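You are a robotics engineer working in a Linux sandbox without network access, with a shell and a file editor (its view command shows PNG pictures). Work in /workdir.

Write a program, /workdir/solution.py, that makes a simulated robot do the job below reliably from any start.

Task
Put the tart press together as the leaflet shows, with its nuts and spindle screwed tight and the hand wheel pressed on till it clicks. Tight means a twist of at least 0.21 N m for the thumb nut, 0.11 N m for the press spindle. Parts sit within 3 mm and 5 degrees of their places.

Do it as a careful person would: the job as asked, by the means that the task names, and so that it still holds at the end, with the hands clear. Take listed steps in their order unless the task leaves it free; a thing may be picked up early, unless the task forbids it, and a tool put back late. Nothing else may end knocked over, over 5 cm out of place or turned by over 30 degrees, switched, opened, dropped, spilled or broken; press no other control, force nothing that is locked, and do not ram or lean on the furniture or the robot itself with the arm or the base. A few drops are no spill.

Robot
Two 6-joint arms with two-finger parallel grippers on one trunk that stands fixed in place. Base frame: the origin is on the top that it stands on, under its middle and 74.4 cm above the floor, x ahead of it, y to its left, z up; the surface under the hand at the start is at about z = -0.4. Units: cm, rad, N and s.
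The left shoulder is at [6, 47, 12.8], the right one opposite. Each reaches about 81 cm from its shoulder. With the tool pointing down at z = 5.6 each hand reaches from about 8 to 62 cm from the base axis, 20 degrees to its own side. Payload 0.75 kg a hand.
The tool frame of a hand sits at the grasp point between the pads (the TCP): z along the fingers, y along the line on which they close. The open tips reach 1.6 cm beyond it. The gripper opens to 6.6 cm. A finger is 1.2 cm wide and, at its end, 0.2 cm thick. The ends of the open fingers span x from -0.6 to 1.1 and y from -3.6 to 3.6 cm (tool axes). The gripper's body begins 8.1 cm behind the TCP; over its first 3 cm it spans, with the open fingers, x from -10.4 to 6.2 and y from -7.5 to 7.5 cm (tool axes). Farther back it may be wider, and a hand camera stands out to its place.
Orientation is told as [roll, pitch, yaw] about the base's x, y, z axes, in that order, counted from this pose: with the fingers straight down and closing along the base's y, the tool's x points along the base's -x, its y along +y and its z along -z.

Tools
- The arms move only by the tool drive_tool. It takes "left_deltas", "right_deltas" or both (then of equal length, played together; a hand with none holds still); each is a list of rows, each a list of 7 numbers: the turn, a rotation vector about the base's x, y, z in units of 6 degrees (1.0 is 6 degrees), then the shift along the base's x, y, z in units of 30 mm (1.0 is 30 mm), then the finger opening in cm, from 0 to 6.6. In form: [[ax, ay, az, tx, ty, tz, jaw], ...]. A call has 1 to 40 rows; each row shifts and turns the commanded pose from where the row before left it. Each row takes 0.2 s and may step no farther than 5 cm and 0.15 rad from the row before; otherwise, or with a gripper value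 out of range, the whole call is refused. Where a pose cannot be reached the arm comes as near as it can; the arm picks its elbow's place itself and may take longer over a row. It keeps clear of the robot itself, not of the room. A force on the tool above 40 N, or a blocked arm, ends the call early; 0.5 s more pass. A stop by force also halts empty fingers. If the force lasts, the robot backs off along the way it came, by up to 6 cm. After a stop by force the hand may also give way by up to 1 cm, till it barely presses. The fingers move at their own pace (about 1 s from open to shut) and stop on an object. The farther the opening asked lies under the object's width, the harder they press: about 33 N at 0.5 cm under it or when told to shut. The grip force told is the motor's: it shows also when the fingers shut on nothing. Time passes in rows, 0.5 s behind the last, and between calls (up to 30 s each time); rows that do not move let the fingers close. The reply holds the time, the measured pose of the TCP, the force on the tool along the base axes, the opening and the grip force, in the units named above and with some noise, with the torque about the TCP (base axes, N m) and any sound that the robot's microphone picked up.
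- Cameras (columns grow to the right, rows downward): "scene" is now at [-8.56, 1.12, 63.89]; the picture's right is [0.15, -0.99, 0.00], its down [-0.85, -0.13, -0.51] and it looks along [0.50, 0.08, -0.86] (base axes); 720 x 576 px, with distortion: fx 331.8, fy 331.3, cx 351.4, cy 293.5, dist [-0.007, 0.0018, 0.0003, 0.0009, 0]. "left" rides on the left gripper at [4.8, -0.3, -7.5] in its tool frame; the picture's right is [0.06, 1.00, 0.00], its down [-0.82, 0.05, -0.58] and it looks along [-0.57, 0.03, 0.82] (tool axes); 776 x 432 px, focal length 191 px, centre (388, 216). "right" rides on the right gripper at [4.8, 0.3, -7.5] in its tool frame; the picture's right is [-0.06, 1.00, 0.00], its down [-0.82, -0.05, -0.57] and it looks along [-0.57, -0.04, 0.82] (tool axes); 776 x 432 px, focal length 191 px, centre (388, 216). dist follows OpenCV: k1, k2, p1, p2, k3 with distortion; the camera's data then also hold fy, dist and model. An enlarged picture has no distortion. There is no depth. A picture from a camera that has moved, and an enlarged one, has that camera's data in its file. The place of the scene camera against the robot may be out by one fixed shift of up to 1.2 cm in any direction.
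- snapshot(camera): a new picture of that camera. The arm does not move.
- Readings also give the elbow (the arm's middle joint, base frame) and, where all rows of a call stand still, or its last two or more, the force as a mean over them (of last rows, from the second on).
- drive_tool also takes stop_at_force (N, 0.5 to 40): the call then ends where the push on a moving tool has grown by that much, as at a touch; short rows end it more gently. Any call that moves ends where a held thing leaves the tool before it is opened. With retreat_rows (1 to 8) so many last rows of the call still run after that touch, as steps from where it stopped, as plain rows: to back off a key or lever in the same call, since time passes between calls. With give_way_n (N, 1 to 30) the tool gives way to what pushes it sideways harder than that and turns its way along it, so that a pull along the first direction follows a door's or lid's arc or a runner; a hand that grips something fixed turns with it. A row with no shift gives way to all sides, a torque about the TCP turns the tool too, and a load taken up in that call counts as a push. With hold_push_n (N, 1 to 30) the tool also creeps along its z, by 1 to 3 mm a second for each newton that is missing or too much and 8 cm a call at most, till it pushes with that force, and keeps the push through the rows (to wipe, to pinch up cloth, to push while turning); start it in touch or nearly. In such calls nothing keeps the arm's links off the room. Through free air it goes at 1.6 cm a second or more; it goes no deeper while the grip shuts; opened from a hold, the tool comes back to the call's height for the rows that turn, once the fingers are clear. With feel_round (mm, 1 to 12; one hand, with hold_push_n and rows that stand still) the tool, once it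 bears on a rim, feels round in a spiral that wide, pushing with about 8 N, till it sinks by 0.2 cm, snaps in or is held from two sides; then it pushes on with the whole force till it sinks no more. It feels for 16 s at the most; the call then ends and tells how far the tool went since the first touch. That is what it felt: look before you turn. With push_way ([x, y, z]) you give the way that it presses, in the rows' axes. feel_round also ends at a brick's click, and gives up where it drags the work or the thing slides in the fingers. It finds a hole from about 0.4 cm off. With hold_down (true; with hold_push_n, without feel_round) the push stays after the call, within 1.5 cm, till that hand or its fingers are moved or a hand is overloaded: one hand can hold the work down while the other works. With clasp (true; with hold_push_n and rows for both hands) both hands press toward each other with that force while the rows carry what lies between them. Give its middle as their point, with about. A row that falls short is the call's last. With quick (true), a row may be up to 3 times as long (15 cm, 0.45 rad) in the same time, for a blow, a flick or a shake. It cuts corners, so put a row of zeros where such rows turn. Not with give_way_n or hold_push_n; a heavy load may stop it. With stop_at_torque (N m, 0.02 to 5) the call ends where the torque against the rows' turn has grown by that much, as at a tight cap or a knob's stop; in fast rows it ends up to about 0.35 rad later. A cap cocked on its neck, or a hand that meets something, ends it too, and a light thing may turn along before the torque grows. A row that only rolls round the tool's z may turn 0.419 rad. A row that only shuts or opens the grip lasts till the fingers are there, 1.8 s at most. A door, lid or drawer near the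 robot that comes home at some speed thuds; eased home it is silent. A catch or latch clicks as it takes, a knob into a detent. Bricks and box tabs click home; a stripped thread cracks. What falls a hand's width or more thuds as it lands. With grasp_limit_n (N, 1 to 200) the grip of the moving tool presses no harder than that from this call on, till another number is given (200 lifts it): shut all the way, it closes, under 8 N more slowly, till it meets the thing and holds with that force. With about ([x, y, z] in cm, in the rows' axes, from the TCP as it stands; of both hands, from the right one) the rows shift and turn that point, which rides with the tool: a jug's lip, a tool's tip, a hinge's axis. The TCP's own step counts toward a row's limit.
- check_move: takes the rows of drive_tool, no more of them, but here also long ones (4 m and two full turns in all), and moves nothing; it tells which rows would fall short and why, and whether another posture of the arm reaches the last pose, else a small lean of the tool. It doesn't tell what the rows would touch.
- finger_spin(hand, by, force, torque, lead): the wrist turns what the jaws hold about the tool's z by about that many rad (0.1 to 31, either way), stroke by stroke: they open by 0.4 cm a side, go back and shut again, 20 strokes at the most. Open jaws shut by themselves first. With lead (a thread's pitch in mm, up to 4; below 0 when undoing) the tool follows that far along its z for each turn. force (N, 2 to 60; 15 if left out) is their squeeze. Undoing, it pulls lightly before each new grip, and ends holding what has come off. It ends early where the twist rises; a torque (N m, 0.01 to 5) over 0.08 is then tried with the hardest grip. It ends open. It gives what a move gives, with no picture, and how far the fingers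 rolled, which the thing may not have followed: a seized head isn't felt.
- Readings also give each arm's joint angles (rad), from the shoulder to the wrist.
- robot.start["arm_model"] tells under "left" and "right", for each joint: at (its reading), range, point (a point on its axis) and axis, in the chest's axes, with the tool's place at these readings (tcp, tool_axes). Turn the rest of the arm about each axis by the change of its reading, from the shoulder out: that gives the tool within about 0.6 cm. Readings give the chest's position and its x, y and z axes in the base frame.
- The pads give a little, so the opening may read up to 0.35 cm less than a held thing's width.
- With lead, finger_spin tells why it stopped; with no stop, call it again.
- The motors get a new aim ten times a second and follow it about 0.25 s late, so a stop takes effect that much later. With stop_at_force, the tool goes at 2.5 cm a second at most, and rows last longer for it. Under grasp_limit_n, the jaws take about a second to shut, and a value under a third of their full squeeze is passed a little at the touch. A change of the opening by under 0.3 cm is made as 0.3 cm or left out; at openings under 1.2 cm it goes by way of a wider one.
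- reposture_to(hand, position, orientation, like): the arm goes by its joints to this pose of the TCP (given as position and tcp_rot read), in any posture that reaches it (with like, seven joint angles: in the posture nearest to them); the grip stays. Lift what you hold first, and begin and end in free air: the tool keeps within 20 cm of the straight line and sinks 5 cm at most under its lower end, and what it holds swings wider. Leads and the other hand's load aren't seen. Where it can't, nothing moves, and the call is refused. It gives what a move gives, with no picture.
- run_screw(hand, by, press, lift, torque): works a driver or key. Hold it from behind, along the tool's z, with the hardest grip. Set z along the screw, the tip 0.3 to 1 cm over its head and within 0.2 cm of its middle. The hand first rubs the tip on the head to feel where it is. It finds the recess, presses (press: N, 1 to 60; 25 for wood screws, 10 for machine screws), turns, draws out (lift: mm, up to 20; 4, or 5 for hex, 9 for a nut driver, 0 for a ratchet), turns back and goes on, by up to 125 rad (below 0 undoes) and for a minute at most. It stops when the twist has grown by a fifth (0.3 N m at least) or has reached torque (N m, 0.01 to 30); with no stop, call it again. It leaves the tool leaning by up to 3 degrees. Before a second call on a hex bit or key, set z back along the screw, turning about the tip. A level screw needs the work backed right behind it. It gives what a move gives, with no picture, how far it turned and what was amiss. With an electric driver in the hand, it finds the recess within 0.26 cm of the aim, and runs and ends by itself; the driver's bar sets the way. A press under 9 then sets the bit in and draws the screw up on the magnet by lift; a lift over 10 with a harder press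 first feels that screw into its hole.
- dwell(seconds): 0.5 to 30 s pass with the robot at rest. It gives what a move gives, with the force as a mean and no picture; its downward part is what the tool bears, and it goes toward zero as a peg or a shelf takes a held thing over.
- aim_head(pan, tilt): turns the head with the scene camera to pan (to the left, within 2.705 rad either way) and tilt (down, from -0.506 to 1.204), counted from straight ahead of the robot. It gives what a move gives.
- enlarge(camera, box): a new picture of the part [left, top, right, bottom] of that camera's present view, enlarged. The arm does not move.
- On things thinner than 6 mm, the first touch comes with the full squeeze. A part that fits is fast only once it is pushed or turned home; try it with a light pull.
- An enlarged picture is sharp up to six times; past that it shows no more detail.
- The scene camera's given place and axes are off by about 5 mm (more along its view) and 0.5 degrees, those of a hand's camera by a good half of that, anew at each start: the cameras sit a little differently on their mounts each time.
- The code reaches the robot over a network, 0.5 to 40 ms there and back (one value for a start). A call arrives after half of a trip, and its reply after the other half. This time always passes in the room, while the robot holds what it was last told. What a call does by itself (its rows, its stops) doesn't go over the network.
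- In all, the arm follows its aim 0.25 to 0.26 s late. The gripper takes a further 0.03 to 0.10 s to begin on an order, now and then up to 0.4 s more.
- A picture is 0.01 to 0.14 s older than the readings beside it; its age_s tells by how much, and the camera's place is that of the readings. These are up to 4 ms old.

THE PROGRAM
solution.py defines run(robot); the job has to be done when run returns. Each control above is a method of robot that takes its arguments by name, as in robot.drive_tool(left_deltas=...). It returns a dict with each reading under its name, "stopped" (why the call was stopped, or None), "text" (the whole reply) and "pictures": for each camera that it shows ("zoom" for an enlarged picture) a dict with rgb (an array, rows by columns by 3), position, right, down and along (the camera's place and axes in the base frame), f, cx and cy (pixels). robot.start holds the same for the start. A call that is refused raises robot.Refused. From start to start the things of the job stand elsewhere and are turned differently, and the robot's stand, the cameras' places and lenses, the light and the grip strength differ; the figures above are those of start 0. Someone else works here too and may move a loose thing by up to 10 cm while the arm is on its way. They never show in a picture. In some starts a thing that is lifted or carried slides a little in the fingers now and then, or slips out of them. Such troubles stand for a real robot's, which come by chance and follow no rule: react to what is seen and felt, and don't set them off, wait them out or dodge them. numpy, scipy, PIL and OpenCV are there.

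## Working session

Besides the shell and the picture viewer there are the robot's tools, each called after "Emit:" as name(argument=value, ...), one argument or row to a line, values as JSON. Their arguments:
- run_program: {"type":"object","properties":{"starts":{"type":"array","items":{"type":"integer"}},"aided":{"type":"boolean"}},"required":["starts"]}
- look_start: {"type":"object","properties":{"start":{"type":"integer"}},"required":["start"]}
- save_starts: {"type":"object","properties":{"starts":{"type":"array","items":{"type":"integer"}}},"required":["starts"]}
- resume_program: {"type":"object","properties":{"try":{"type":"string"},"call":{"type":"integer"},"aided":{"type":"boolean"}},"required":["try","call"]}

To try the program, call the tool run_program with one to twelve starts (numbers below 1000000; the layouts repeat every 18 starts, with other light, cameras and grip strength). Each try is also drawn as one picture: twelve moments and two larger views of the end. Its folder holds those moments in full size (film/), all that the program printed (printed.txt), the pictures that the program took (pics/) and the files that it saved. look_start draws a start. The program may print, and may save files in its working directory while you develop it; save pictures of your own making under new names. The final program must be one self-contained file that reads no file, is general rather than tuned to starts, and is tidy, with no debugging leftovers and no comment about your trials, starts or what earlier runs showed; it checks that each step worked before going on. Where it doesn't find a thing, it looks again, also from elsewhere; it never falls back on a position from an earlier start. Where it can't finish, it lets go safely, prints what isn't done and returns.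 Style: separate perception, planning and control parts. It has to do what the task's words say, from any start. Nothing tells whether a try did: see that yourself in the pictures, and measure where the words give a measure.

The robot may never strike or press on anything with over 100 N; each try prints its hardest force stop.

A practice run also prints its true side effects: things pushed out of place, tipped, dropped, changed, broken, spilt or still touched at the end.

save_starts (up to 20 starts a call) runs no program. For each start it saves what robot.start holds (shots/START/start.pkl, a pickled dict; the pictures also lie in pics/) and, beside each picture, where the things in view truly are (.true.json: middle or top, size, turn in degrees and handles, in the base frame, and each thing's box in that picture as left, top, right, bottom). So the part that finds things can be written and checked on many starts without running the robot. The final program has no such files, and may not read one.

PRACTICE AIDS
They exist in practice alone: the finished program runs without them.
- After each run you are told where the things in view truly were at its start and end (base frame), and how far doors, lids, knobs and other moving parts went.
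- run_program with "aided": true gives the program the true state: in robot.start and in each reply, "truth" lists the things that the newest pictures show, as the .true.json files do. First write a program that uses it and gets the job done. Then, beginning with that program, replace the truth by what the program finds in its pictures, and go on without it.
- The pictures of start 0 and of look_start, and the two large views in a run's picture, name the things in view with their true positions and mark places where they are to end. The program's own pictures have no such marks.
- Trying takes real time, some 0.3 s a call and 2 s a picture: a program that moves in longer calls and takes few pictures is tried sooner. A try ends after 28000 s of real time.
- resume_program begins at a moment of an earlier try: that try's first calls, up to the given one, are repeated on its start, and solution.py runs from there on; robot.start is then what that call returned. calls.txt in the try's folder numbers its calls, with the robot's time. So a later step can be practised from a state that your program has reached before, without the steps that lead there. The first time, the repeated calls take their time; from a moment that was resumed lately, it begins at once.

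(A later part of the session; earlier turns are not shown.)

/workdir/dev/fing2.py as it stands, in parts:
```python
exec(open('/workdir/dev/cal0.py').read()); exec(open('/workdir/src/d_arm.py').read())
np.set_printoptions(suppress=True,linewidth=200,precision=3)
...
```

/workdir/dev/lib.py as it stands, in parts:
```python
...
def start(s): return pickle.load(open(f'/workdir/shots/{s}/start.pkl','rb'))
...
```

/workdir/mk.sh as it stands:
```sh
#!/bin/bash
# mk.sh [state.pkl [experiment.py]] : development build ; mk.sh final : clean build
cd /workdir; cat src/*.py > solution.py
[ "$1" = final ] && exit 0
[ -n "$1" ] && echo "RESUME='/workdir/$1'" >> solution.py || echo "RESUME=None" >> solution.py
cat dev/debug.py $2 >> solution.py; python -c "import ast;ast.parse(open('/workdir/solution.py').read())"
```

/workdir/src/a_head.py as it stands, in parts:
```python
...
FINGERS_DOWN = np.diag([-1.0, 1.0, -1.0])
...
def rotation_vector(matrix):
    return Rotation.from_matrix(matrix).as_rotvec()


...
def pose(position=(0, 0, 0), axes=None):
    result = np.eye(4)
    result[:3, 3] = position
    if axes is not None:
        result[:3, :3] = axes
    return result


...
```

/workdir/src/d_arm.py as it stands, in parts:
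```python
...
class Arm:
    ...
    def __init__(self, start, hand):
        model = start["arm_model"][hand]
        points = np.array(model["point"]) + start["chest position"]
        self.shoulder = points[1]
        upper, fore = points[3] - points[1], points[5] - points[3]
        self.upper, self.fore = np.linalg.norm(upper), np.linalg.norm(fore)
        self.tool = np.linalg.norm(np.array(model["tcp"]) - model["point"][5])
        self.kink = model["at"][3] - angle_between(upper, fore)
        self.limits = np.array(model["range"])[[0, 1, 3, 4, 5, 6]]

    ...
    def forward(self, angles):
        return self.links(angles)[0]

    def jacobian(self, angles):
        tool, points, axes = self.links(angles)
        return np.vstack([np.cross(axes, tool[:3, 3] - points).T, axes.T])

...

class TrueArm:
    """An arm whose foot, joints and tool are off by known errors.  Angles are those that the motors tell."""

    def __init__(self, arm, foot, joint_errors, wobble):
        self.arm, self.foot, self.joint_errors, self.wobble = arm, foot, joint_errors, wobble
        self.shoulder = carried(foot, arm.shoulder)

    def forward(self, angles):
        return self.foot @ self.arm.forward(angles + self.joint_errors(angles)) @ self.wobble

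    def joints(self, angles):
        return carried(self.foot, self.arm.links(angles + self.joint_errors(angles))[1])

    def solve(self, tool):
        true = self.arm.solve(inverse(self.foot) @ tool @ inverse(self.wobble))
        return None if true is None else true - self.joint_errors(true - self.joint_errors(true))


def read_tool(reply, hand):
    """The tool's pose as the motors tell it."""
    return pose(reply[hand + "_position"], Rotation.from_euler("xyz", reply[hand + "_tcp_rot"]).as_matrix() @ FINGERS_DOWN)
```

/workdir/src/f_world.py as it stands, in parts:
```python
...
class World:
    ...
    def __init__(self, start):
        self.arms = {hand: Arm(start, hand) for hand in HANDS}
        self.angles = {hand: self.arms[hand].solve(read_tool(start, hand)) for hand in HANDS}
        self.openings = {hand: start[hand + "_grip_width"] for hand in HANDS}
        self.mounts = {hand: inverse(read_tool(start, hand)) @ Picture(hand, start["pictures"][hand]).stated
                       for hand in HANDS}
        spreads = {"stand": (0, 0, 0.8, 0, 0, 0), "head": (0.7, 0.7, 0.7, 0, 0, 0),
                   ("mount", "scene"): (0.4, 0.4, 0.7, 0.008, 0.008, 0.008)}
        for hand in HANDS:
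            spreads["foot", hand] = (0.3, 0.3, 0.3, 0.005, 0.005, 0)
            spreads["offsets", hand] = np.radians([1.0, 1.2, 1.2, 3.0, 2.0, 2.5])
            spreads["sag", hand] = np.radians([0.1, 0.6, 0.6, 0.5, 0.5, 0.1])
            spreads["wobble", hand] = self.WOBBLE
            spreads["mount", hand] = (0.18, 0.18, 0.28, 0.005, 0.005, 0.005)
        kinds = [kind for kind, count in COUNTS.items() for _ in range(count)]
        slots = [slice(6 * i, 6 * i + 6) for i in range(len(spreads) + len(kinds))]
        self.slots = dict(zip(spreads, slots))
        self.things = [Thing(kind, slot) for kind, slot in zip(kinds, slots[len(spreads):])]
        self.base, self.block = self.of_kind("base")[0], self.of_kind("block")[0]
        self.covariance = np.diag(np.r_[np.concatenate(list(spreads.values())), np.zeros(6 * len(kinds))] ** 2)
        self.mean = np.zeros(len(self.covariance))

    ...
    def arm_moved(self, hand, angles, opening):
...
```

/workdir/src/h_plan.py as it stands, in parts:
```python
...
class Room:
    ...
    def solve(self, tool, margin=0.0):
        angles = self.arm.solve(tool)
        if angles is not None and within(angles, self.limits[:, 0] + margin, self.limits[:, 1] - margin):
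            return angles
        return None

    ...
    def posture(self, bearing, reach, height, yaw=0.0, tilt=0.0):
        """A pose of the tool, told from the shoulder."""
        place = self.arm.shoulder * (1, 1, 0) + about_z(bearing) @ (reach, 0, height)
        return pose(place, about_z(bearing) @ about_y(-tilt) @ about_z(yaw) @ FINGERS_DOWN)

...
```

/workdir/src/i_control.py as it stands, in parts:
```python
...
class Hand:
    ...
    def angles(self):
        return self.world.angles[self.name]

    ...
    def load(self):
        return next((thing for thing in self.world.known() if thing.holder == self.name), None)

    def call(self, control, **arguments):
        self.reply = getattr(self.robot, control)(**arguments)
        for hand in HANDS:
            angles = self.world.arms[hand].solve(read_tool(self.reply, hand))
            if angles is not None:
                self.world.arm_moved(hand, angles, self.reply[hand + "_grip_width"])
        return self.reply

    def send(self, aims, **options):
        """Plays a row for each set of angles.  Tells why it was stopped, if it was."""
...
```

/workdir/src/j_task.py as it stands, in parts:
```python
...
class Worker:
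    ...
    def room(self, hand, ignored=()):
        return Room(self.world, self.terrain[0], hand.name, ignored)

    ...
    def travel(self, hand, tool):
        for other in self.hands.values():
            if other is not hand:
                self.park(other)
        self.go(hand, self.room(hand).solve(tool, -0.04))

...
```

```bash
cd /workdir; cat runs/009_start0/log.txt; tail -n +2 runs/009_start13/log.txt
```

```text
9|11 detect scene missing [] new leaflet[56.9 12.2] base[39.9 13.2] peg[41.8 -6.6] peg[49.4 22.2] die[25.9 -15.7] die[26.1 5.8] tin[49.6 -1.8] tin[48.0 -21.4] spring[51.2 -14.2] spring[27.8 -22.7] plate[17.4 26.0] bush[21.1 16.0] bush[18.1 7.0] punch[10.3 -28.1] punch[35.3 -15.7] bar[48.3 37.1] bridge[38.6 40.2] nut[21.6 46.0] nut[55.6 47.9] spindle[42.8 55.9] wheel[38.0 -28.0] block[47.3 48.3]
19|38 calibrated right [-0.52  0.09 -0.54  0.22  0.45  1.76] [ 1.3  -1.95 -0.42  0.07  0.13  0.12] [3.02 3.41 0.55 0.11 0.11 0.33]
30|60 calibrated left [ 0.36 -0.76  0.04 -1.79 -0.02 -1.62] [ 0.21  0.17  3.56  0.    0.19 -0.37] [2.26 2.42 0.41 0.1  0.11 0.23]
30|60 STEP peg peg -3.7
30|60 take peg right cost 0.5 [416.4 -64.7 24.2 0.0 0.0 -131.3]
33|74   look tool [0.3 -0.5 0.1 -0.1 -0.1 0.1] base 0.70 [0.4 -0.1 0.0] peg 0.89 [0.3 0.4 0.0 0.0 0.0 0.0]
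36|78   settle 1 [-0.2 0.0 -1.2 -0.1 0.1 0.0] > [-0.5 0.1 -0.0 -0.1 0.1 0.0]
38|81   took 1.77 18.9
40|85   look tool [0.8 0.3 0.9 0.2 0.0 0.0] base 0.73 [0.2 0.2 -0.0] peg 0.93 [0.0 -0.0 0.1 -0.2 0.1 -0.0]
42|87   look tool [0.0 -0.0 0.1 0.0 0.0 0.0] base 0.00 [0.0 0.0 -0.0] peg 0.90 [-0.2 -0.1 0.3 -0.1 0.2 -0.0]
44|89   settle 2 [-0.6 -0.5 -4.6 -0.7 -0.5 -0.0] > [-0.1 0.2 0.2 -0.4 -0.7 0.0]
45|89   look tool [-0.1 0.1 -0.1 -0.0 -0.0 -0.0] base 0.00 [-0.0 -0.0 0.0] peg 0.91 [-0.0 -0.1 0.0 -0.1 0.1 -0.0]
51|95   settle 6 [-0.1 0.1 0.1 -0.3 -0.8 0.0] > [-0.5 0.2 -0.7 0.2 0.4 -1.1]
56|100   lowered 5 left 0.06 [-0.0 -1.5 -0.6 -0.5 0.0 0.0] [-1.5, 0.2, 6.7]
60|104   look tool [-0.5 0.1 0.0 0.0 -0.1 -0.1] base 0.00 [0.7 -0.6 0.0] peg 0.90 [-0.1 -0.1 1.9 -1.0 0.6 -0.1]
60|104   put peg None [119.9 1.4 2.6 0.7 0.4 -8.3]
60|104 take peg left cost 1.2 [122.1 0.1 26.7 -0.7 -0.4 142.9]
63|115   look tool [1.3 -2.3 -1.4 0.3 -0.2 0.1] base 0.00 [-0.2 -0.4 -0.0] peg 0.91 [-0.5 0.7 0.5 0.2 -0.0 0.1]
68|121   settle 3 [0.1 0.3 1.0 -0.0 0.0 0.1] > [0.0 0.1 -0.6 -0.3 0.1 0.0]
70|124   took 1.78 19.3
72|130   look tool [0.4 -0.8 0.4 -0.1 -0.1 -0.1] base 0.88 [-0.2 0.8 0.0] peg 0.89 [0.2 -0.1 -0.5 0.2 0.2 0.0]
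74|131   look tool [-0.2 0.3 0.0 -0.0 0.0 0.0] base 0.87 [-0.1 -0.1 0.0] peg 0.90 [0.2 -0.1 -0.2 -0.2 -0.5 -0.0]
80|137   settle 6 [0.1 -0.4 0.6 -0.8 0.7 0.0] > [1.4 -1.7 1.7 -0.2 -0.7 -0.3]
81|137   look tool [0.0 -0.1 -0.1 0.0 -0.0 -0.0] base 0.85 [0.0 0.0 -0.0] peg 0.90 [0.0 -0.0 -0.0 0.0 -0.1 -0.0]
87|142   settle 6 [1.3 -1.6 1.6 -0.4 -0.7 -0.0] > [0.6 0.9 0.1 -0.4 -1.1 -1.3]
88|142   look tool [0.1 -0.1 -0.1 -0.0 0.0 -0.0] base 0.85 [0.0 0.0 0.0] peg 0.90 [0.0 -0.0 -0.0 0.0 -0.0 -0.0]
94|148   settle 6 [0.6 1.0 0.1 -0.4 -1.1 -0.0] > [-1.8 -0.8 -1.0 0.2 0.3 -0.0]
95|148   look tool [0.1 0.1 -0.2 -0.0 -0.0 -0.1] base 0.86 [0.0 -0.0 -0.0] peg 0.92 [0.0 0.0 0.0 0.0 -0.1 -0.0]
98|151   settle 3 [-1.7 -0.8 -1.2 0.2 0.3 -0.0] > [-0.2 -0.3 0.0 0.5 0.0 -0.5]
112|165   lowered 14 left 0.33 [-0.1 0.6 -3.3 0.4 0.4 0.0] [5.1, -4.4, 14.7]
116|169   look tool [0.2 -0.0 0.1 -0.0 0.0 -0.0] base 0.87 [0.0 0.2 0.0] peg 0.87 [0.1 -0.3 3.2 0.1 -0.5 -0.0]
116|169   put peg on base [-37.5 -0.5 22.7 -0.2 0.4 -6.9]
116|169 STEP peg peg 3.7
116|169 take peg left cost 1.1 [494.5 222.0 24.2 0.0 0.0 151.2]
118|173   look tool [0.2 0.8 -0.5 0.1 -0.2 0.0] base 0.81 [-0.1 -0.2 -0.1] peg 0.86 [0.2 -0.0 0.0 0.0 0.0 0.0]
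123|179   settle 3 [-0.7 0.3 -1.0 -0.1 -0.1 0.2] > [-0.0 -0.2 -0.6 -0.4 -0.1 -0.1]
125|182   took 1.76 19.0
127|186   look tool [0.1 0.1 0.1 -0.0 0.1 -0.0] base 0.87 [0.0 -0.1 0.0] peg 0.86 [0.9 -0.5 0.3 0.9 0.8 0.0]
129|187   look tool [0.2 0.1 0.1 0.0 -0.1 0.0] base 0.86 [-0.0 -0.0 0.0] peg 0.90 [0.1 -0.1 0.2 -0.5 -0.8 -0.0]
135|193   settle 6 [2.3 2.2 -0.3 0.7 0.6 0.0] > [-0.3 0.4 0.8 -0.6 0.1 2.1]
136|193   look tool [0.1 0.0 0.1 -0.0 -0.0 0.0] base 0.88 [-0.0 -0.0 0.0] peg 0.90 [0.0 -0.0 0.1 -0.0 -0.1 -0.0]
142|199   settle 6 [-0.3 0.4 0.9 -0.6 0.2 0.0] > [1.0 0.3 1.0 -1.0 -0.3 -0.8]
143|199   look tool [0.1 0.0 0.1 -0.0 -0.1 -0.0] base 0.87 [-0.0 -0.0 -0.0] peg 0.89 [0.0 -0.0 -0.0 0.0 -0.0 -0.0]
149|204   settle 6 [1.0 0.3 1.1 -0.9 -0.2 -0.0] > [-1.1 -0.9 -0.4 -1.4 -0.1 -1.1]
150|204   look tool [0.1 -0.2 -0.1 -0.0 -0.0 0.0] base 0.87 [-0.0 -0.0 0.0] peg 0.87 [0.0 0.0 0.0 0.0 -0.0 -0.0]
156|210   settle 6 [-0.9 -0.9 -0.5 -1.3 -0.1 0.0] > [-0.1 0.5 0.0 -0.7 -0.6 -3.3]
161|215   lowered 5 left 0.30 [-0.1 0.4 -3.0 0.3 0.2 -0.0] [2.2, -1.5, 13.5]
165|218   look tool [-0.3 -0.1 -0.2 0.0 -0.0 -0.1] base 0.87 [-0.1 -0.0 0.1] peg 0.87 [-0.0 0.1 3.6 0.0 0.2 0.0]
165|218   put peg on base [36.7 -0.1 22.8 0.2 0.1 -103.8]
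165|218 STEP die die -3.7
165|218 take die left cost 2.5 [255.8 -155.6 24.5 5.1 -23.4 102.5]
167|224   look tool [0.4 1.1 0.6 0.0 0.1 -0.0] base 0.00 [0.1 0.0 0.0] die 0.86 [0.1 -0.0 0.0 0.0 0.0 0.0]
169|226   settle 0 [0.1 -0.4 0.1 -0.1 0.3 -0.3] > [0.1 -0.4 0.1 -0.1 0.3 -0.3]
171|230   took 5.56 22.4
172|231   ! drive_tool {} stopped in row 4 (left hand): the force on the tool passed its limit at 40 N (the readings are from after the stop); the commanded pose is now the measured one {"left joints allow a turn about the tool's z of": [2.793, -3.142], 'stops so far': '1, the hardest at 40 N'} 
172|231   SETBACK the left arm was stopped: stopped in row 4 (left hand): the force on the tool passed its limit at 40 N (the readings are from after the stop); the commanded pose is now the measured one
172|231 ^^^^^^^^^^^^^^^^^^^^^^^^^^^
  File "solution.py", line 1839, in new
    r = old(self, *a, **k)
  File "solution.py", line 1767, in put_down
    self.travel(hand, raised(choice.tool, goal.rise - max(goal.gap, 0.2)))
    ~~~~~~~~~~~^^^^^^^^^^^^^^^^^^^^^^^^^^^^^^^^^^^^^^^^^^^^^^^^^^^^^^^^^^^
  File "solution.py", line 1580, in travel
    self.go(hand, self.room(hand).solve(tool, -0.04))
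    ~~~~~~~^^^^^^^^^^^^^^^^^^^^^^^^^^^^^^^^^^^^^^^^^^
  File "solution.py", line 1574, in go
    hand.follow(corners, 0.75 if hand.load else 1.0)
    ~~~~~~~~~~~^^^^^^^^^^^^^^^^^^^^^^^^^^^^^^^^^^^^^
  File "solution.py", line 1502, in follow
    raise Setback(f"the {self.name} arm was stopped: {stopped}")
<run_path>.Setback: the left arm was stopped: stopped in row 4 (left hand): the force on the tool passed its limit at 40 N (the readings are from after the stop); the commanded pose is now the measured one

172|231 END real 245 cpu 26
19|38 calibrated right [-0.1  -0.3   0.07  1.08  3.1   3.27] [ 1.06 -1.57 -0.76  0.02  0.17  0.15] [3.07 3.52 0.54 0.11 0.11 0.34]
30|60 calibrated left [-0.73  0.01 -0.24  1.01 -0.3  -2.43] [-0.99  0.88 -1.38 -0.02 -0.21  0.01] [2.32 2.44 0.42 0.1  0.11 0.24]
30|60 STEP peg peg -3.7
30|60 take peg left cost 1.1 [279.8 114.0 24.2 0.0 0.0 121.9]
32|63   look tool [-0.8 -1.0 0.4 0.0 -0.2 -0.0] base 0.77 [-0.4 -0.3 -0.0] peg 0.87 [0.3 -0.2 0.0 0.0 0.0 0.0]
37|69   settle 3 [-0.3 1.4 -2.2 0.6 0.3 -0.1] > [-0.4 1.6 -1.1 0.2 -0.4 -0.0]
39|72   took 1.76 17.5
41|78   look tool [0.5 -1.0 0.3 0.2 -0.0 -0.2] base 0.83 [-0.0 -0.0 0.0] peg 0.78 [-0.2 0.3 -0.1 0.8 0.7 -0.0]
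43|80   look tool [-0.2 0.2 -0.5 -0.0 -0.1 0.1] base 0.84 [0.0 -0.1 0.0] peg 0.87 [-0.1 0.1 0.8 -0.8 -0.2 0.0]
49|86   settle 6 [0.2 0.1 -0.5 -0.5 1.1 -0.0] > [2.4 -1.9 0.2 0.4 -0.2 -5.5]
50|86   look tool [-0.1 -0.1 0.0 0.1 -0.1 0.0] base 0.81 [0.2 -0.1 -0.0] peg 0.89 [0.0 -0.0 0.1 -0.2 -0.1 0.0]
56|92   settle 6 [2.4 -1.8 0.1 0.3 0.1 0.0] > [0.9 -1.4 0.2 0.4 0.4 -3.1]
57|92   look tool [0.3 -0.3 0.0 0.0 0.1 0.0] base 0.80 [-0.2 -0.2 -0.0] peg 0.89 [-0.0 0.0 0.0 0.0 0.0 0.0]
60|95   settle 3 [1.1 -1.1 0.2 0.5 0.4 0.0] > [0.3 -0.3 -0.7 0.3 0.2 -1.4]
61|95   look tool [0.1 -0.3 0.1 0.0 0.0 0.0] base 0.75 [-0.2 -0.2 -0.0] peg 0.89 [0.0 -0.0 0.0 -0.0 0.0 0.0]
61|95   settle 0 [0.3 -0.2 -0.6 0.3 0.2 -0.0] > [0.3 -0.2 -0.6 0.3 0.2 -0.0]
66|100   lowered 5 left 0.30 [-0.2 0.8 -3.0 0.4 0.3 -0.0] [0.2, 0.5, 21.0]
70|104   look tool [0.3 0.2 -0.4 0.1 -0.1 -0.0] base 0.81 [-0.2 0.3 0.1] peg 0.86 [0.3 -0.5 4.1 -0.9 -0.8 0.0]
70|104   put peg on base [-37.3 -0.6 23.3 -0.8 0.8 24.5]
70|104 STEP peg peg 3.7
70|104 take peg left cost 1.1 [480.6 147.1 24.2 0.0 0.0 141.4]
72|109   look tool [0.1 0.7 0.7 -0.0 0.0 -0.0] base 0.85 [-0.3 -0.4 -0.1] peg 0.06 [0.2 -0.2 0.0 0.0 0.0 0.0]
72|109   SETBACK the peg isn't where it was
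72|109 Traceback (most recent call last):
  File "solution.py", line 1879, in run
    else: _run(Spy(robot))
          ~~~~^^^^^^^^^^^^
  File "solution.py", line 1804, in run
    fitter.assemble()
    ~~~~~~~~~~~~~~~^^
  File "solution.py", line 1798, in assemble
    self.fit(thing, step, x)
    ~~~~~~~~^^^^^^^^^^^^^^^^
  File "solution.py", line 1839, in new
    r = old(self, *a, **k)
  File "solution.py", line 1788, in fit
    return self.put_down(self.take(thing, choice), place, goal, step.entry - step.foot, world.base)
                         ~~~~~~~~~^^^^^^^^^^^^^^^
  File "solution.py", line 1839, in new
    r = old(self, *a, **k)
  File "solution.py", line 1706, in take
    raise Setback(f"the {thing.kind} isn't where it was")
<run_path>.Setback: the peg isn't where it was

72|109 END real 116 cpu 16
```

View /workdir/runs/009_start0/film.png

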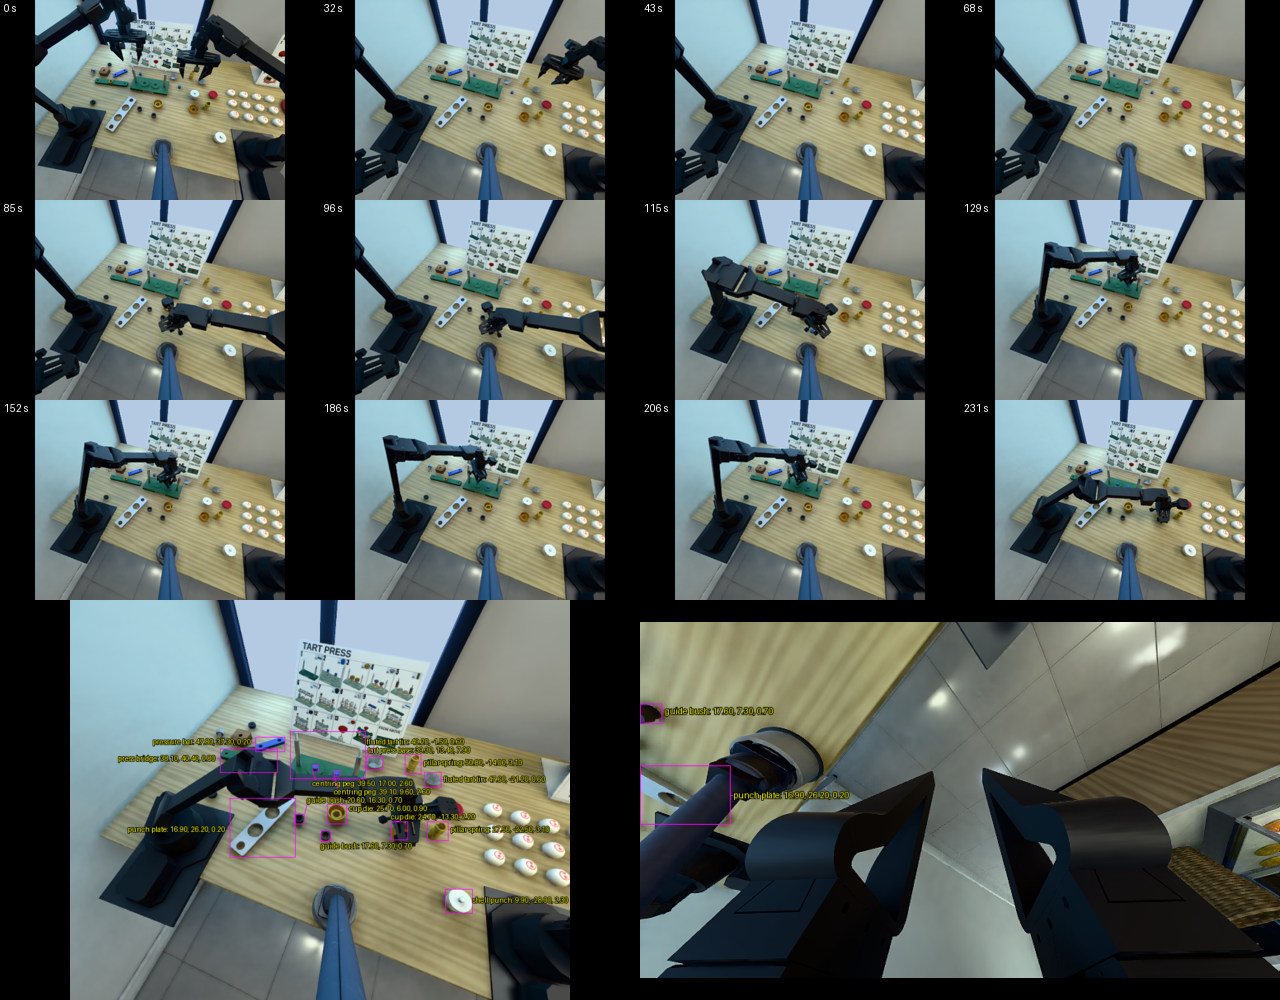

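```bash
cd /workdir; ls runs/009_start0 runs/009_start0/ov runs/009_start0/st; sed -n '168,175p' runs/009_start0/calls.txt | cut -c1-400; ls dev runs
```

```text
runs/009_start0:
calls.txt
film
film.png
log.txt
ov
pics
printed.txt
solution.py
st

runs/009_start0/ov:
0009.jpg
0033.jpg
0040.jpg
0042.jpg
0045.jpg
0060.jpg
0063.jpg
0072.jpg
0074.jpg
0081.jpg
0088.jpg
0095.jpg
0116.jpg
0118.jpg
0127.jpg
0129.jpg
0136.jpg
0143.jpg
0150.jpg
0165.jpg
0167.jpg

runs/009_start0/st:
116.pkl
165.pkl
30.pkl
first.pkl
168 225.2 s drive_tool
169 226.3 s drive_tool
170 227.8 s drive_tool
171 229.6 s drive_tool
172 231.1 s drive_tool
dev:
base0.py
cal0.py
cal1.py
cal2.py
cal3.py
cal4.py
carve.py
debug.py
e1.py
e2.py
e3.py
e4.py
e5.py
e6.py
fing.pkl
fing.py
fing2.py
fr.py
fr2.py
fr3.py
geo.py
hand0.pkl
hand1.pkl
hand2.pkl
kin1.py
kin2.py
lib.py
p1.py
scene0.pkl
scene1.pkl
scene2.pkl
t1.py
t2.py
t3.py
t4.py
t5.py
t6.py
t7.py
t8.py
t9.py

runs:
002_start0
003_start0
004_start0
004_start1
004_start2
005_start0
006_start0
006_start3
007_start1
008_start1
008_start12
008_start13
008_start16
008_start2
008_start4
008_start5
008_start6
008_start7
008_start9
009_start0
009_start13
```

```bash
cd /workdir; cat mont.py; cat > ov.sh <<'E'
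#!/bin/bash
# ov.sh run n n n : montage of overlays -> /tmp/m.png
r=$1; shift; python - "$r" "$@" <<'P'
import sys,cv2,numpy as np,glob
ims=[]
for n in sys.argv[2:]:
    im=cv2.imread(f'/workdir/runs/{sys.argv[1]}/ov/{int(n):04d}.jpg'); 
    if len(sys.argv)>3: im=cv2.resize(im,(776,432),interpolation=cv2.INTER_AREA)
    cv2.putText(im,n,(5,425),0,.6,(0,255,255),2); ims.append(im)
if len(ims)>1:
    ims+=[0*ims[0]]*(len(ims)%2); ims=[np.vstack([np.hstack(ims[i:i+2]) for i in range(0,len(ims),2)])]
cv2.imwrite('/tmp/m.png',ims[0])
P
E
chmod +x ov.sh; ./ov.sh 009_start0 72 74 116 167
```

```text
import sys, numpy as np
from PIL import Image, ImageDraw
def mont(files,out,cols=3,w=None,crop=None,labels=None):
    ims=[Image.open(f).convert('RGB') if isinstance(f,str) else Image.fromarray(f) for f in files]
    if crop: ims=[i.crop(crop) for i in ims]
    if w: ims=[i.resize((w,int(i.height*w/i.width)),Image.LANCZOS) for i in ims]
    W=max(i.width for i in ims);H=max(i.height for i in ims)
    rows=(len(ims)+cols-1)//cols
    M=Image.new('RGB',(W*cols,H*rows))
    for k,i in enumerate(ims):
        d=ImageDraw.Draw(i); t=labels[k] if labels else (files[k][-28:] if isinstance(files[k],str) else str(k))
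        d.rectangle([0,0,6*len(t)+4,12],fill=(0,0,0)); d.text((2,0),t,fill=(255,255,0))
        M.paste(i,((k%cols)*W,(k//cols)*H))
    M.save(out)
if __name__=='__main__':
    mont(sys.argv[4:],sys.argv[1],int(sys.argv[2]),int(sys.argv[3]) or None)
```

View /tmp/m.png

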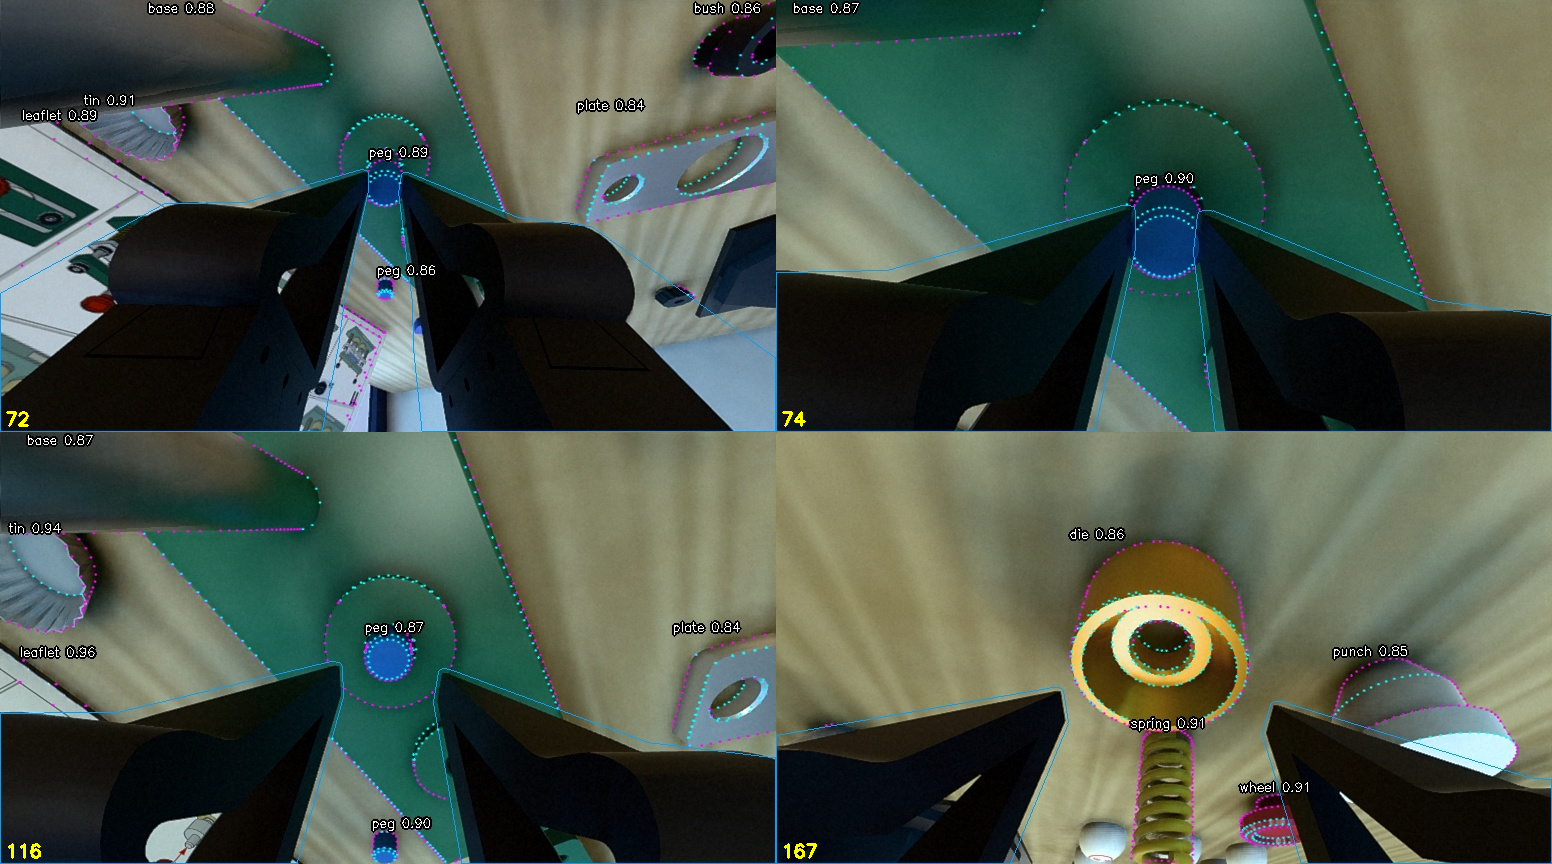

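```bash
cd /workdir; cat > dev/x1.py <<'E'

def experiment(s):
    h = s.hands['left']; w = s.world; room = s.room(h)
    s.travel(h, room.posture(-0.9, 44, 21, 0.8, 0.1))
    rec = []
    def go(tag, aims):
        h.send(aims); rec.append((tag, h.aim.copy(), h.angles.copy(), h.reply['left_ft_force'], h.reply['time_s']))
    D = h.DEAD_BAND
    go('pre', [h.aim + 2.5 * D] * 2)
    for i in range(4): go('still', [h.aim])
    for i in range(14): go('plain', [h.aim + 4e-4])
    for i in range(14): go('back', [h.aim - D, h.aim + 4e-4])
    for i in range(3): go('still', [h.aim])
    for i in range(20): go('rev', [h.aim + D * 0.8 * (1 if i > 5 else -1), h.aim - D * 0.15])
    for i in range(3): go('still', [h.aim] * 10)
    pickle.dump(rec, open('rec.pkl', 'wb'))
E
./mk.sh runs/009_start0/st/116.pkl dev/x1.py
```

```text
(no output)
```

Emit:
resume_program(
  try="009_start0",
  call=116,
)

```text
start 0: the program ran to its end; ended at 228 s after 60 calls; force stops 0; side effects: none; picture: runs/010_start0/film.png
truly, at the start (base frame, cm): tart press base middle [39.3, 13.4, 7.9], turned -93.0 degrees; centring peg middle [48.9, 22.4, 0.4], turned 146.0 degrees; cup die middle [25.4, -15.6, 0.9], turned 173.0 degrees; fluted tart tin middle [47.6, -21.2, 0.6], turned -179.0 degrees; pillar spring middle [50.8, -14.0, 3.1], turned 16.0 degrees; guide bush middle [20.6, 16.3, 0.7], turned 64.0 degrees; shell punch middle [34.9, -15.5, 2.3], turned -53.0 degrees; centring peg middle [41.4, -6.4, 0.4], turned -138.0 degrees; cup die middle [25.7, 6.0, 0.9], turned 112.0 degrees; fluted tart tin middle [49.2, -1.5, 0.6], turned 118.0 degrees; pillar spring middle [27.5, -22.5, 3.1], turned 85.0 degrees; guide bush middle [17.6, 7.3, 0.7], turned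 20.0 degrees; shell punch middle [9.9, -28.0, 2.3], turned 97.0 degrees; punch plate middle [16.9, 26.2, 0.2], turned 160.0 degrees; pressure bar middle [47.8, 37.3, 0.2], turned 132.0 degrees; press bridge middle [38.1, 40.4, 0.8], turned -89.0 degrees
truly, at the end (base frame, cm): tart press base middle [39.3, 13.4, 7.9], turned -93.0 degrees; centring peg middle [48.9, 22.4, 0.4], turned 146.0 degrees; cup die middle [25.4, -15.6, 0.9], turned 173.0 degrees; fluted tart tin middle [47.6, -21.2, 0.6], turned -179.0 degrees; pillar spring middle [50.8, -14.0, 3.1], turned 16.0 degrees; guide bush middle [20.6, 16.3, 0.7], turned 64.0 degrees; shell punch middle [34.9, -15.5, 2.3], turned -53.0 degrees; centring peg middle [39.1, 9.6, 2.6], turned -60.0 degrees; cup die middle [25.7, 6.0, 0.9], turned 112.0 degrees; fluted tart tin middle [49.2, -1.5, 0.6], turned 118.0 degrees; pillar spring middle [27.5, -22.5, 3.1], turned 85.0 degrees; guide bush middle [17.6, 7.3, 0.7], turned 20.0 degrees; shell punch middle [9.9, -28.0, 2.3], turned 97.0 degrees; punch plate middle [16.9, 26.2, 0.2], turned 160.0 degrees; pressure bar middle [47.8, 37.3, 0.2], turned 132.0 degrees; press bridge middle [38.1, 40.4, 0.8], turned -89.0 degrees
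```

```bash
cd /workdir; cat > dev/x1a.py <<'E'
import pickle,sys,numpy as np
rec=pickle.load(open(sys.argv[1]+'/rec.pkl','rb'))
f=lambda v:' '.join(f'{x:5.1f}' for x in v)
for a,b in zip(rec,rec[1:]): print(b[0][:3],f((b[2]-a[2])*1e3),'|',f((b[1]-b[2])*1e3))
E
python dev/x1a.py runs/010_start0
```

```text
sti   0.9   0.4  -0.4  -0.7   2.1   0.9 |   1.1  19.4   7.2   4.7   0.2  -2.4
sti   0.0   0.0   0.0   0.0   0.0   0.0 |   1.1  19.4   7.2   4.7   0.2  -2.4
sti   0.0   0.0   0.0   0.0   0.0   0.0 |   1.1  19.4   7.2   4.7   0.2  -2.4
sti   0.0   0.0   0.0   0.0   0.0   0.0 |   1.1  19.4   7.2   4.7   0.2  -2.4
pla   0.1  -0.0   0.6   0.1   2.2   0.1 |   1.4  19.9   7.0   5.0  -1.7  -2.0
pla   2.4   1.7   2.4   0.9   0.8  -0.8 |  -0.6  18.6   5.0   4.5  -2.1  -0.8
pla   0.0   0.0   0.0   0.0   0.0   0.0 |  -0.2  19.0   5.4   4.9  -1.7  -0.4
pla  -0.2  -0.3   5.7   0.1  -2.5  -0.4 |   0.4  19.7   0.1   5.2   1.3   0.4
pla   0.0   0.0   0.3   0.0  -0.3  -0.0 |   0.8  20.0   0.2   5.6   2.0   0.8
pla   1.6   0.3   2.1  -1.8   5.5   0.6 |  -0.4  20.2  -1.5   7.8  -3.1   0.6
pla  -0.2  -0.0   0.0   2.8  -0.1  -0.3 |   0.2  20.6  -1.1   5.4  -2.6   1.3
pla  -0.6   0.5   0.6   1.4  -1.2  -0.7 |   1.2  20.5  -1.4   4.3  -1.0   2.5
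pla   0.9  -0.8   5.5  -1.4  -4.6   0.9 |   0.7  21.7  -6.4   6.2   4.0   1.9
pla   0.0   0.0   0.0   0.0   0.0   0.0 |   1.1  22.1  -6.0   6.6   4.4   2.3
pla   0.0   0.0   0.0   0.0   0.0   0.0 |   1.5  22.5  -5.6   7.0   4.8   2.7
pla   0.3   0.9  -0.3   5.9   6.3  -0.2 |   1.6  22.0  -4.9   1.4  -1.0   3.3
pla   1.6   0.0  -0.1  -2.9   0.2   0.8 |   0.4  22.4  -4.4   4.7  -0.8   2.9
pla   1.7  -0.6   0.9  -1.5  -1.7   1.8 |  -1.0  23.4  -4.9   6.6   1.2   1.5
bac  -0.5  -0.0   5.4   3.7  -3.4  -0.9 |  -0.1  23.8  -9.8   3.4   5.0   2.8
bac   0.8  -0.4  -0.5   2.3   4.3   0.6 |  -0.4  24.6  -9.0   1.5   1.1   2.6
bac   1.4   1.4  -6.4  -2.8   5.1  -1.3 |  -1.4  23.6  -2.2   4.7  -3.6   4.3
bac   1.4  -0.6   0.9  -1.6  -1.7   5.5 |  -2.4  24.6  -2.7   6.7  -1.5  -0.9
bac  -2.1  -0.3   5.5   3.7  -3.1  -2.5 |   0.1  25.3  -7.7   3.4   2.1   2.1
bac   0.4   0.1  -0.2   0.8   2.1   0.3 |   0.1  25.6  -7.2   3.0   0.3   2.2
bac   0.1   1.9  -3.7   0.8   2.5  -0.9 |   0.5  24.1  -3.1   2.7  -1.8   3.5
bac   0.5   0.9  -1.5   0.6  -1.5   0.5 |   0.3  23.6  -1.1   2.5   0.1   3.4
bac   0.4  -0.4   0.9  -1.5  -1.9   0.5 |   0.4  24.4  -1.6   4.4   2.4   3.3
bac   0.6  -1.0   4.9   0.4   5.9   0.5 |   0.2  25.8  -6.2   4.3  -3.1   3.2
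bac   1.0   0.4   0.2  -0.0  -0.6   3.0 |  -0.5  25.8  -5.9   4.8  -2.1   0.6
bac  -0.6   0.5  -0.6   1.4   0.2  -1.7 |   0.6  25.8  -4.9   3.7  -1.9   2.7
bac   0.4   0.7  -5.9   0.5   0.3  -0.5 |   0.6  25.5   1.4   3.6  -1.7   3.7
bac   1.8   0.9  -0.1  -1.3   3.4   1.8 |  -0.8  25.0   1.9   5.3  -4.7   2.2
sti  -0.8   1.5  -0.1   0.1   0.1  -0.9 |   0.1  23.5   2.0   5.2  -4.8   3.1
sti   0.0   0.0   0.0   0.0   0.0   0.0 |   0.1  23.5   2.0   5.2  -4.8   3.1
sti   0.0   0.0   0.0   0.0   0.0   0.0 |   0.1  23.5   2.0   5.2  -4.8   3.1
rev   2.1  -0.0   1.7  -1.5  -4.4   0.2 |  -2.5  21.0  -0.7   6.3  -1.1   2.5
rev  -1.1   0.1   1.6   1.5  -0.3   0.8 |  -1.9  18.4  -3.4   4.4  -1.5   1.2
rev  -0.1  -0.6   0.8  -1.5  -1.6  -0.0 |  -2.2  16.4  -5.3   5.4  -0.7   0.8
rev  -0.1   0.5   0.3  -1.5  -2.1   0.0 |  -2.6  13.4  -6.6   6.5   0.7   0.3
rev  -1.4   0.1   0.5  -1.5  -1.9  -1.3 |  -1.7  10.7  -8.2   7.5   1.8   1.1
rev  -0.9  -0.3  -0.5   1.5   2.2  -1.0 |  -1.2   8.5  -8.7   5.5  -1.1   1.7
rev  -0.0  -0.8  -3.9  -0.0   4.7   0.1 |  -1.6   6.7  -5.8   5.1  -6.6   1.2
rev   0.2   0.6  -1.1   1.2  -5.2   0.2 |  -2.3   3.6  -5.8   3.5  -2.1   0.6
rev   0.1  -1.0   2.1  -2.2  -1.7   0.3 |  -2.9   2.0  -9.0   5.2  -1.1  -0.2
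rev  -1.6   0.7  -0.7   0.0   0.0  -1.6 |  -1.8  -1.3  -9.3   4.7  -1.9   1.0
rev  -0.6   0.2  -0.3   1.5   1.4  -0.7 |  -1.6  -4.0 -10.1   2.7  -4.1   1.2
rev   1.2  -0.5   0.4  -1.6  -4.1  -0.7 |  -3.3  -6.1 -11.5   3.9  -0.8   1.5
rev  -0.8   1.3  -7.2  -0.1   4.4   2.4 |  -3.0  -9.9  -5.4   3.6  -5.9  -1.4
rev  -0.5  -0.5  -0.6  -0.1  -1.7  -0.5 |  -2.9 -12.0  -5.8   3.2  -4.9  -1.4
rev   0.3  -2.1  -0.7  -1.5   1.4   1.5 |  -3.7 -12.5  -6.2   4.3  -7.1  -3.3
rev  -0.5  -0.4  -2.0  -0.8  -1.1  -1.3 |  -3.7 -14.6  -5.3   4.7  -6.8  -2.4
rev   0.3  -2.9   1.1  -2.9  -1.0  -0.4 |  -4.4 -14.3  -7.4   7.1  -6.6  -2.4
rev  -0.3  -3.1   1.9   2.6  -4.6  -0.4 |  -4.6 -13.8 -10.4   4.1  -2.7  -2.5
rev  -0.5  -0.9  -3.0  -1.5   1.1  -0.3 |  -4.5 -15.4  -8.5   5.2  -4.6  -2.6
rev  -2.0  -1.3  -3.8  -0.7   3.0  -2.8 |  -3.0 -16.7  -5.7   5.4  -8.4  -0.3
sti  -0.1   0.3  -0.7   0.0   0.4  -0.1 |  -2.9 -16.9  -5.0   5.4  -8.8  -0.2
sti   0.0   0.0   0.0   0.0   0.0   0.0 |  -2.9 -16.9  -5.0   5.4  -8.8  -0.2
sti   0.0   0.0   0.0   0.0   0.0   0.0 |  -2.9 -16.9  -5.0   5.4  -8.8  -0.2
```

```bash
cd /workdir; cat > dev/x1.py <<'E'

def experiment(s):
    h = s.hands['left']; w = s.world; room = s.room(h)
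    s.go(h, h.arm.solve(pose(h.arm.shoulder * (1, 1, 0) + (0, -42, 22), FINGERS_DOWN)))
    rec = []
    def go(tag, row, n=1):
        r = h.call('drive_tool', left_deltas=[[*map(float, np.r_[np.array(row[:3]) * 1e-3 / np.radians(6), np.array(row[3:]) / 30]), h.jaw]] + [[0] * 6 + [h.jaw]] * n)
        rec.append((tag, r['left_position'], r['left_tcp_rot'], r['left_joint angles'], h.angles.copy(), r['left_ft_force'], r['left_wrist_torque']))
    go('pre', [0, 0, 20, 0, 0, 0], 3)
    for i in range(16): go('yaw', [0, 0, .7, 0, 0, 0])
    go('pre', [0, 0, 0, 5, 0, 0], 3)
    for i in range(16): go('x', [0, 0, 0, .2, 0, 0])
    go('pre', [0, 0, 0, 0, -15, 0], 3)
    for i in range(16): go('y', [0, 0, 0, 0, -.2, 0])
    for i in range(8): go('eps', [0, 0, 0, 0, 0, .002 * (-1) ** i])
    pickle.dump(rec, open('rec.pkl', 'wb'))
E
cat > dev/x1a.py <<'E'
import pickle,sys,numpy as np
rec=pickle.load(open(sys.argv[1]+'/rec.pkl','rb'))
f=lambda v:' '.join(f'{x:.1f}' if abs(x)>.05 else '.' for x in v)
g=lambda v:' '.join(f'{x:.0f}' if abs(x)>.05 else '.' for x in v)
for a,b in zip(rec,rec[1:]): print(b[0][:3],f(np.subtract(b[1],a[1])*10),'|',g(np.subtract(b[2],a[2])*1e3),'|',g(np.subtract(b[3],a[3])*1e3))
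E
./mk.sh runs/009_start0/st/116.pkl dev/x1.py
```

```text
(no output)
```

Emit:
resume_program(
  try="009_start0",
  call=116,
)

```text
start 0: the program ran to its end; ended at 228 s after 60 calls; force stops 0; side effects: none; picture: runs/011_start0/film.png
truly, at the start (base frame, cm): tart press base middle [39.3, 13.4, 7.9], turned -93.0 degrees; centring peg middle [48.9, 22.4, 0.4], turned 146.0 degrees; cup die middle [25.4, -15.6, 0.9], turned 173.0 degrees; fluted tart tin middle [47.6, -21.2, 0.6], turned -179.0 degrees; pillar spring middle [50.8, -14.0, 3.1], turned 16.0 degrees; guide bush middle [20.6, 16.3, 0.7], turned 64.0 degrees; shell punch middle [34.9, -15.5, 2.3], turned -53.0 degrees; centring peg middle [41.4, -6.4, 0.4], turned -138.0 degrees; cup die middle [25.7, 6.0, 0.9], turned 112.0 degrees; fluted tart tin middle [49.2, -1.5, 0.6], turned 118.0 degrees; pillar spring middle [27.5, -22.5, 3.1], turned 85.0 degrees; guide bush middle [17.6, 7.3, 0.7], turned 20.0 degrees; shell punch middle [9.9, -28.0, 2.3], turned 97.0 degrees; punch plate middle [16.9, 26.2, 0.2], turned 160.0 degrees; pressure bar middle [47.8, 37.3, 0.2], turned 132.0 degrees; press bridge middle [38.1, 40.4, 0.8], turned -89.0 degrees
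truly, at the end (base frame, cm): tart press base middle [39.3, 13.4, 7.9], turned -93.0 degrees; centring peg middle [48.9, 22.4, 0.4], turned 146.0 degrees; cup die middle [25.4, -15.6, 0.9], turned 173.0 degrees; fluted tart tin middle [47.6, -21.2, 0.6], turned -179.0 degrees; pillar spring middle [50.8, -14.0, 3.1], turned 16.0 degrees; guide bush middle [20.6, 16.3, 0.7], turned 64.0 degrees; shell punch middle [34.9, -15.5, 2.3], turned -53.0 degrees; centring peg middle [39.1, 9.6, 2.6], turned -60.0 degrees; cup die middle [25.7, 6.0, 0.9], turned 112.0 degrees; fluted tart tin middle [49.2, -1.5, 0.6], turned 118.0 degrees; pillar spring middle [27.5, -22.5, 3.1], turned 85.0 degrees; guide bush middle [17.6, 7.3, 0.7], turned 20.0 degrees; shell punch middle [9.9, -28.0, 2.3], turned 97.0 degrees; punch plate middle [16.9, 26.2, 0.2], turned 160.0 degrees; pressure bar middle [47.8, 37.3, 0.2], turned 132.0 degrees; press bridge middle [38.1, 40.4, 0.8], turned -89.0 degrees
```

```bash
cd /workdir; python dev/x1a.py runs/011_start0
```

```text
yaw . . . | . . . | . . . . . . .
yaw . . . | . . . | . . . . . . .
yaw . . . | . . . | . . . . . . .
yaw -0.3 . . | . . 2 | 2 . . . . . 4
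yaw . . -0.1 | . . . | . . . . . . .
yaw . . . | . . . | . . . . . . .
yaw . . . | . . . | . . . . . . .
yaw . . . | . . . | . . . . . . .
yaw . . . | . . . | . . . . . . .
yaw . . . | . . . | . . . . . . .
yaw -0.3 -0.1 -0.2 | . . . | . . . . -2 . .
yaw . . . | . . . | . . . . . . .
yaw . 1.0 0.3 | 3 1 5 | . . . . . 4 6
yaw . . . | . . . | . . . . . . .
yaw . . . | . . . | . . . . . . .
yaw . 0.1 . | . . . | . . . . . . .
pre 3.1 -0.4 -0.2 | . -1 4 | -7 . . . . . -5
x . . . | . . . | . . . . . . .
x 0.8 0.2 0.2 | . . . | -2 . . . . . -1
x . . . | . . . | . . . . . . .
x 0.4 0.2 . | 2 . . | . . . . . . .
x 0.1 0.1 . | . . . | -2 . . . . . -2
x 0.3 . -0.2 | . . . | . . . . . . .
x 1.0 -0.1 . | . . . | -2 . . . . . -2
x . . . | . . . | . . . . . . .
x . . . | . . . | . . . . . . .
x . . . | . . . | . . . . . . .
x . . . | . . . | . . . . . . .
x . . . | . . . | . . . . . . .
x 0.4 . . | . . . | -1 . . . . . -2
x . . . | . . . | . . . . . . .
x 0.1 . 0.1 | . . . | . . . . . . .
x 0.4 . . | . . . | -2 . . . . . -1
pre 1.3 -9.9 10.8 | -28 1 2 | -2 17 . -63 . 16 .
y . . . | . . . | . . . . . . .
y . . . | . . . | . . . . . . .
y . . . | . . . | . . . . . . .
y . . . | . . . | . . . . . . .
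y 0.1 -0.5 -0.5 | . . . | . 4 . -2 . . .
y 0.2 -1.3 0.4 | -2 -1 . | . 2 . -4 . . .
y . . . | . . . | . . . . . . .
y . . . | . . . | . . . . . . .
y -0.2 -1.5 0.8 | -3 . -1 | . 3 . -8 . . .
y . . . | . . . | . . . . . . .
y . . . | . . . | . . . . . . .
y . -0.5 -0.3 | . . . | . 2 . -2 . . .
y . . . | . . . | . . . . . . .
y . . . | . . . | . . . . . . .
y . . . | . . . | . . . . . . .
y . . . | . . . | . . . . . . .
eps . . . | . . . | . . . . . . .
eps . . . | . . . | . . . . . . .
eps . . . | . . . | . . . . . . .
eps . . . | . . . | . . . . . . .
eps . . . | . . . | . . . . . . .
eps . . . | . . . | . . . . . . .
eps . . . | . . . | . . . . . . .
eps . . . | . . . | . . . . . . .
```

```bash
cd /workdir
python - <<'E'
import re
p='/workdir/src/d_arm.py'; s=open(p).read()
s=s.replace('''        model = start["arm_model"][hand]
''','''        self.hand, model = hand, start["arm_model"][hand]
''')
s=s.replace('''

class TrueArm:''','''
    def read(self, reply):
        """The angles that agree best with the rounded readings of both the joints and the tool."""
        angles = np.delete(reply[self.hand + "_joint angles"], 2)
        told, tool = read_tool(reply, self.hand), self.forward(angles)
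        weights = np.array([0.08, 0.08, 0.08, 0.8, 0.8, 0.8])
        miss = np.r_[(told - tool)[:3, 3], rotation_vector(told[:3, :3] @ tool[:3, :3].T)] * weights
        slopes = self.jacobian(angles) * weights[:, None]
        return angles + np.linalg.solve(slopes.T @ slopes + np.eye(6), miss @ slopes)


class TrueArm:''')
open(p,'w').write(s)
p='/workdir/src/i_control.py'; s=open(p).read()
s=s.replace('''            angles = self.world.arms[hand].solve(read_tool(self.reply, hand))
            if angles is not None:
                self.world.arm_moved(hand, angles, self.reply[hand + "_grip_width"])
''','''            self.world.arm_moved(hand, self.world.arms[hand].read(self.reply), self.reply[hand + "_grip_width"])
''')
open(p,'w').write(s)
p='/workdir/src/f_world.py'; s=open(p).read()
s=s.replace("self.arms[hand].solve(read_tool(start, hand))","self.arms[hand].read(start)")
open(p,'w').write(s)
E
cat > dev/x1.py <<'E'

def experiment(s):
    h = s.hands['left']; w = s.world; room = s.room(h)
    s.travel(h, room.posture(-1.2, 42, 27, 0.8, 0.2))
    rec = []
    def go(tag, aims):
        h.send(aims); rec.append((tag, h.aim.copy(), h.angles.copy(), np.delete(h.reply['left_joint angles'], 2), h.reply['left_ft_force'], h.reply['left_wrist_torque'], h.arm.jacobian(h.angles)))
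    D = h.DEAD_BAND; a0 = h.aim.copy()
    for k in range(2):
        h.send(np.linspace(h.aim, a0 - .05, 4)); go('pre', np.linspace(h.aim, a0, 6))
        for i in range(40): go('a', [h.aim + 1.5e-3] * (1 + k))
        for i in range(6): go('eps', [h.aim + 1e-5, h.aim] * 2)
    h.send(np.linspace(h.aim, a0 - .05, 4)); go('pre', np.linspace(h.aim, a0, 6))
    for i in range(20): go('b', np.linspace(h.aim, h.aim + 4.5e-3, 4)[1:])
    for i in range(40): go('r', [h.aim - 2e-3])
    pickle.dump(rec, open('rec.pkl', 'wb'))
E
./mk.sh runs/009_start0/st/116.pkl dev/x1.py; python -c "import matplotlib; print(matplotlib.__version__)"
```

```text
Traceback (most recent call last):
  File "<string>", line 1, in <module>
    import matplotlib; print(matplotlib.__version__)
    ^^^^^^^^^^^^^^^^^
ModuleNotFoundError: No module named 'matplotlib'
```

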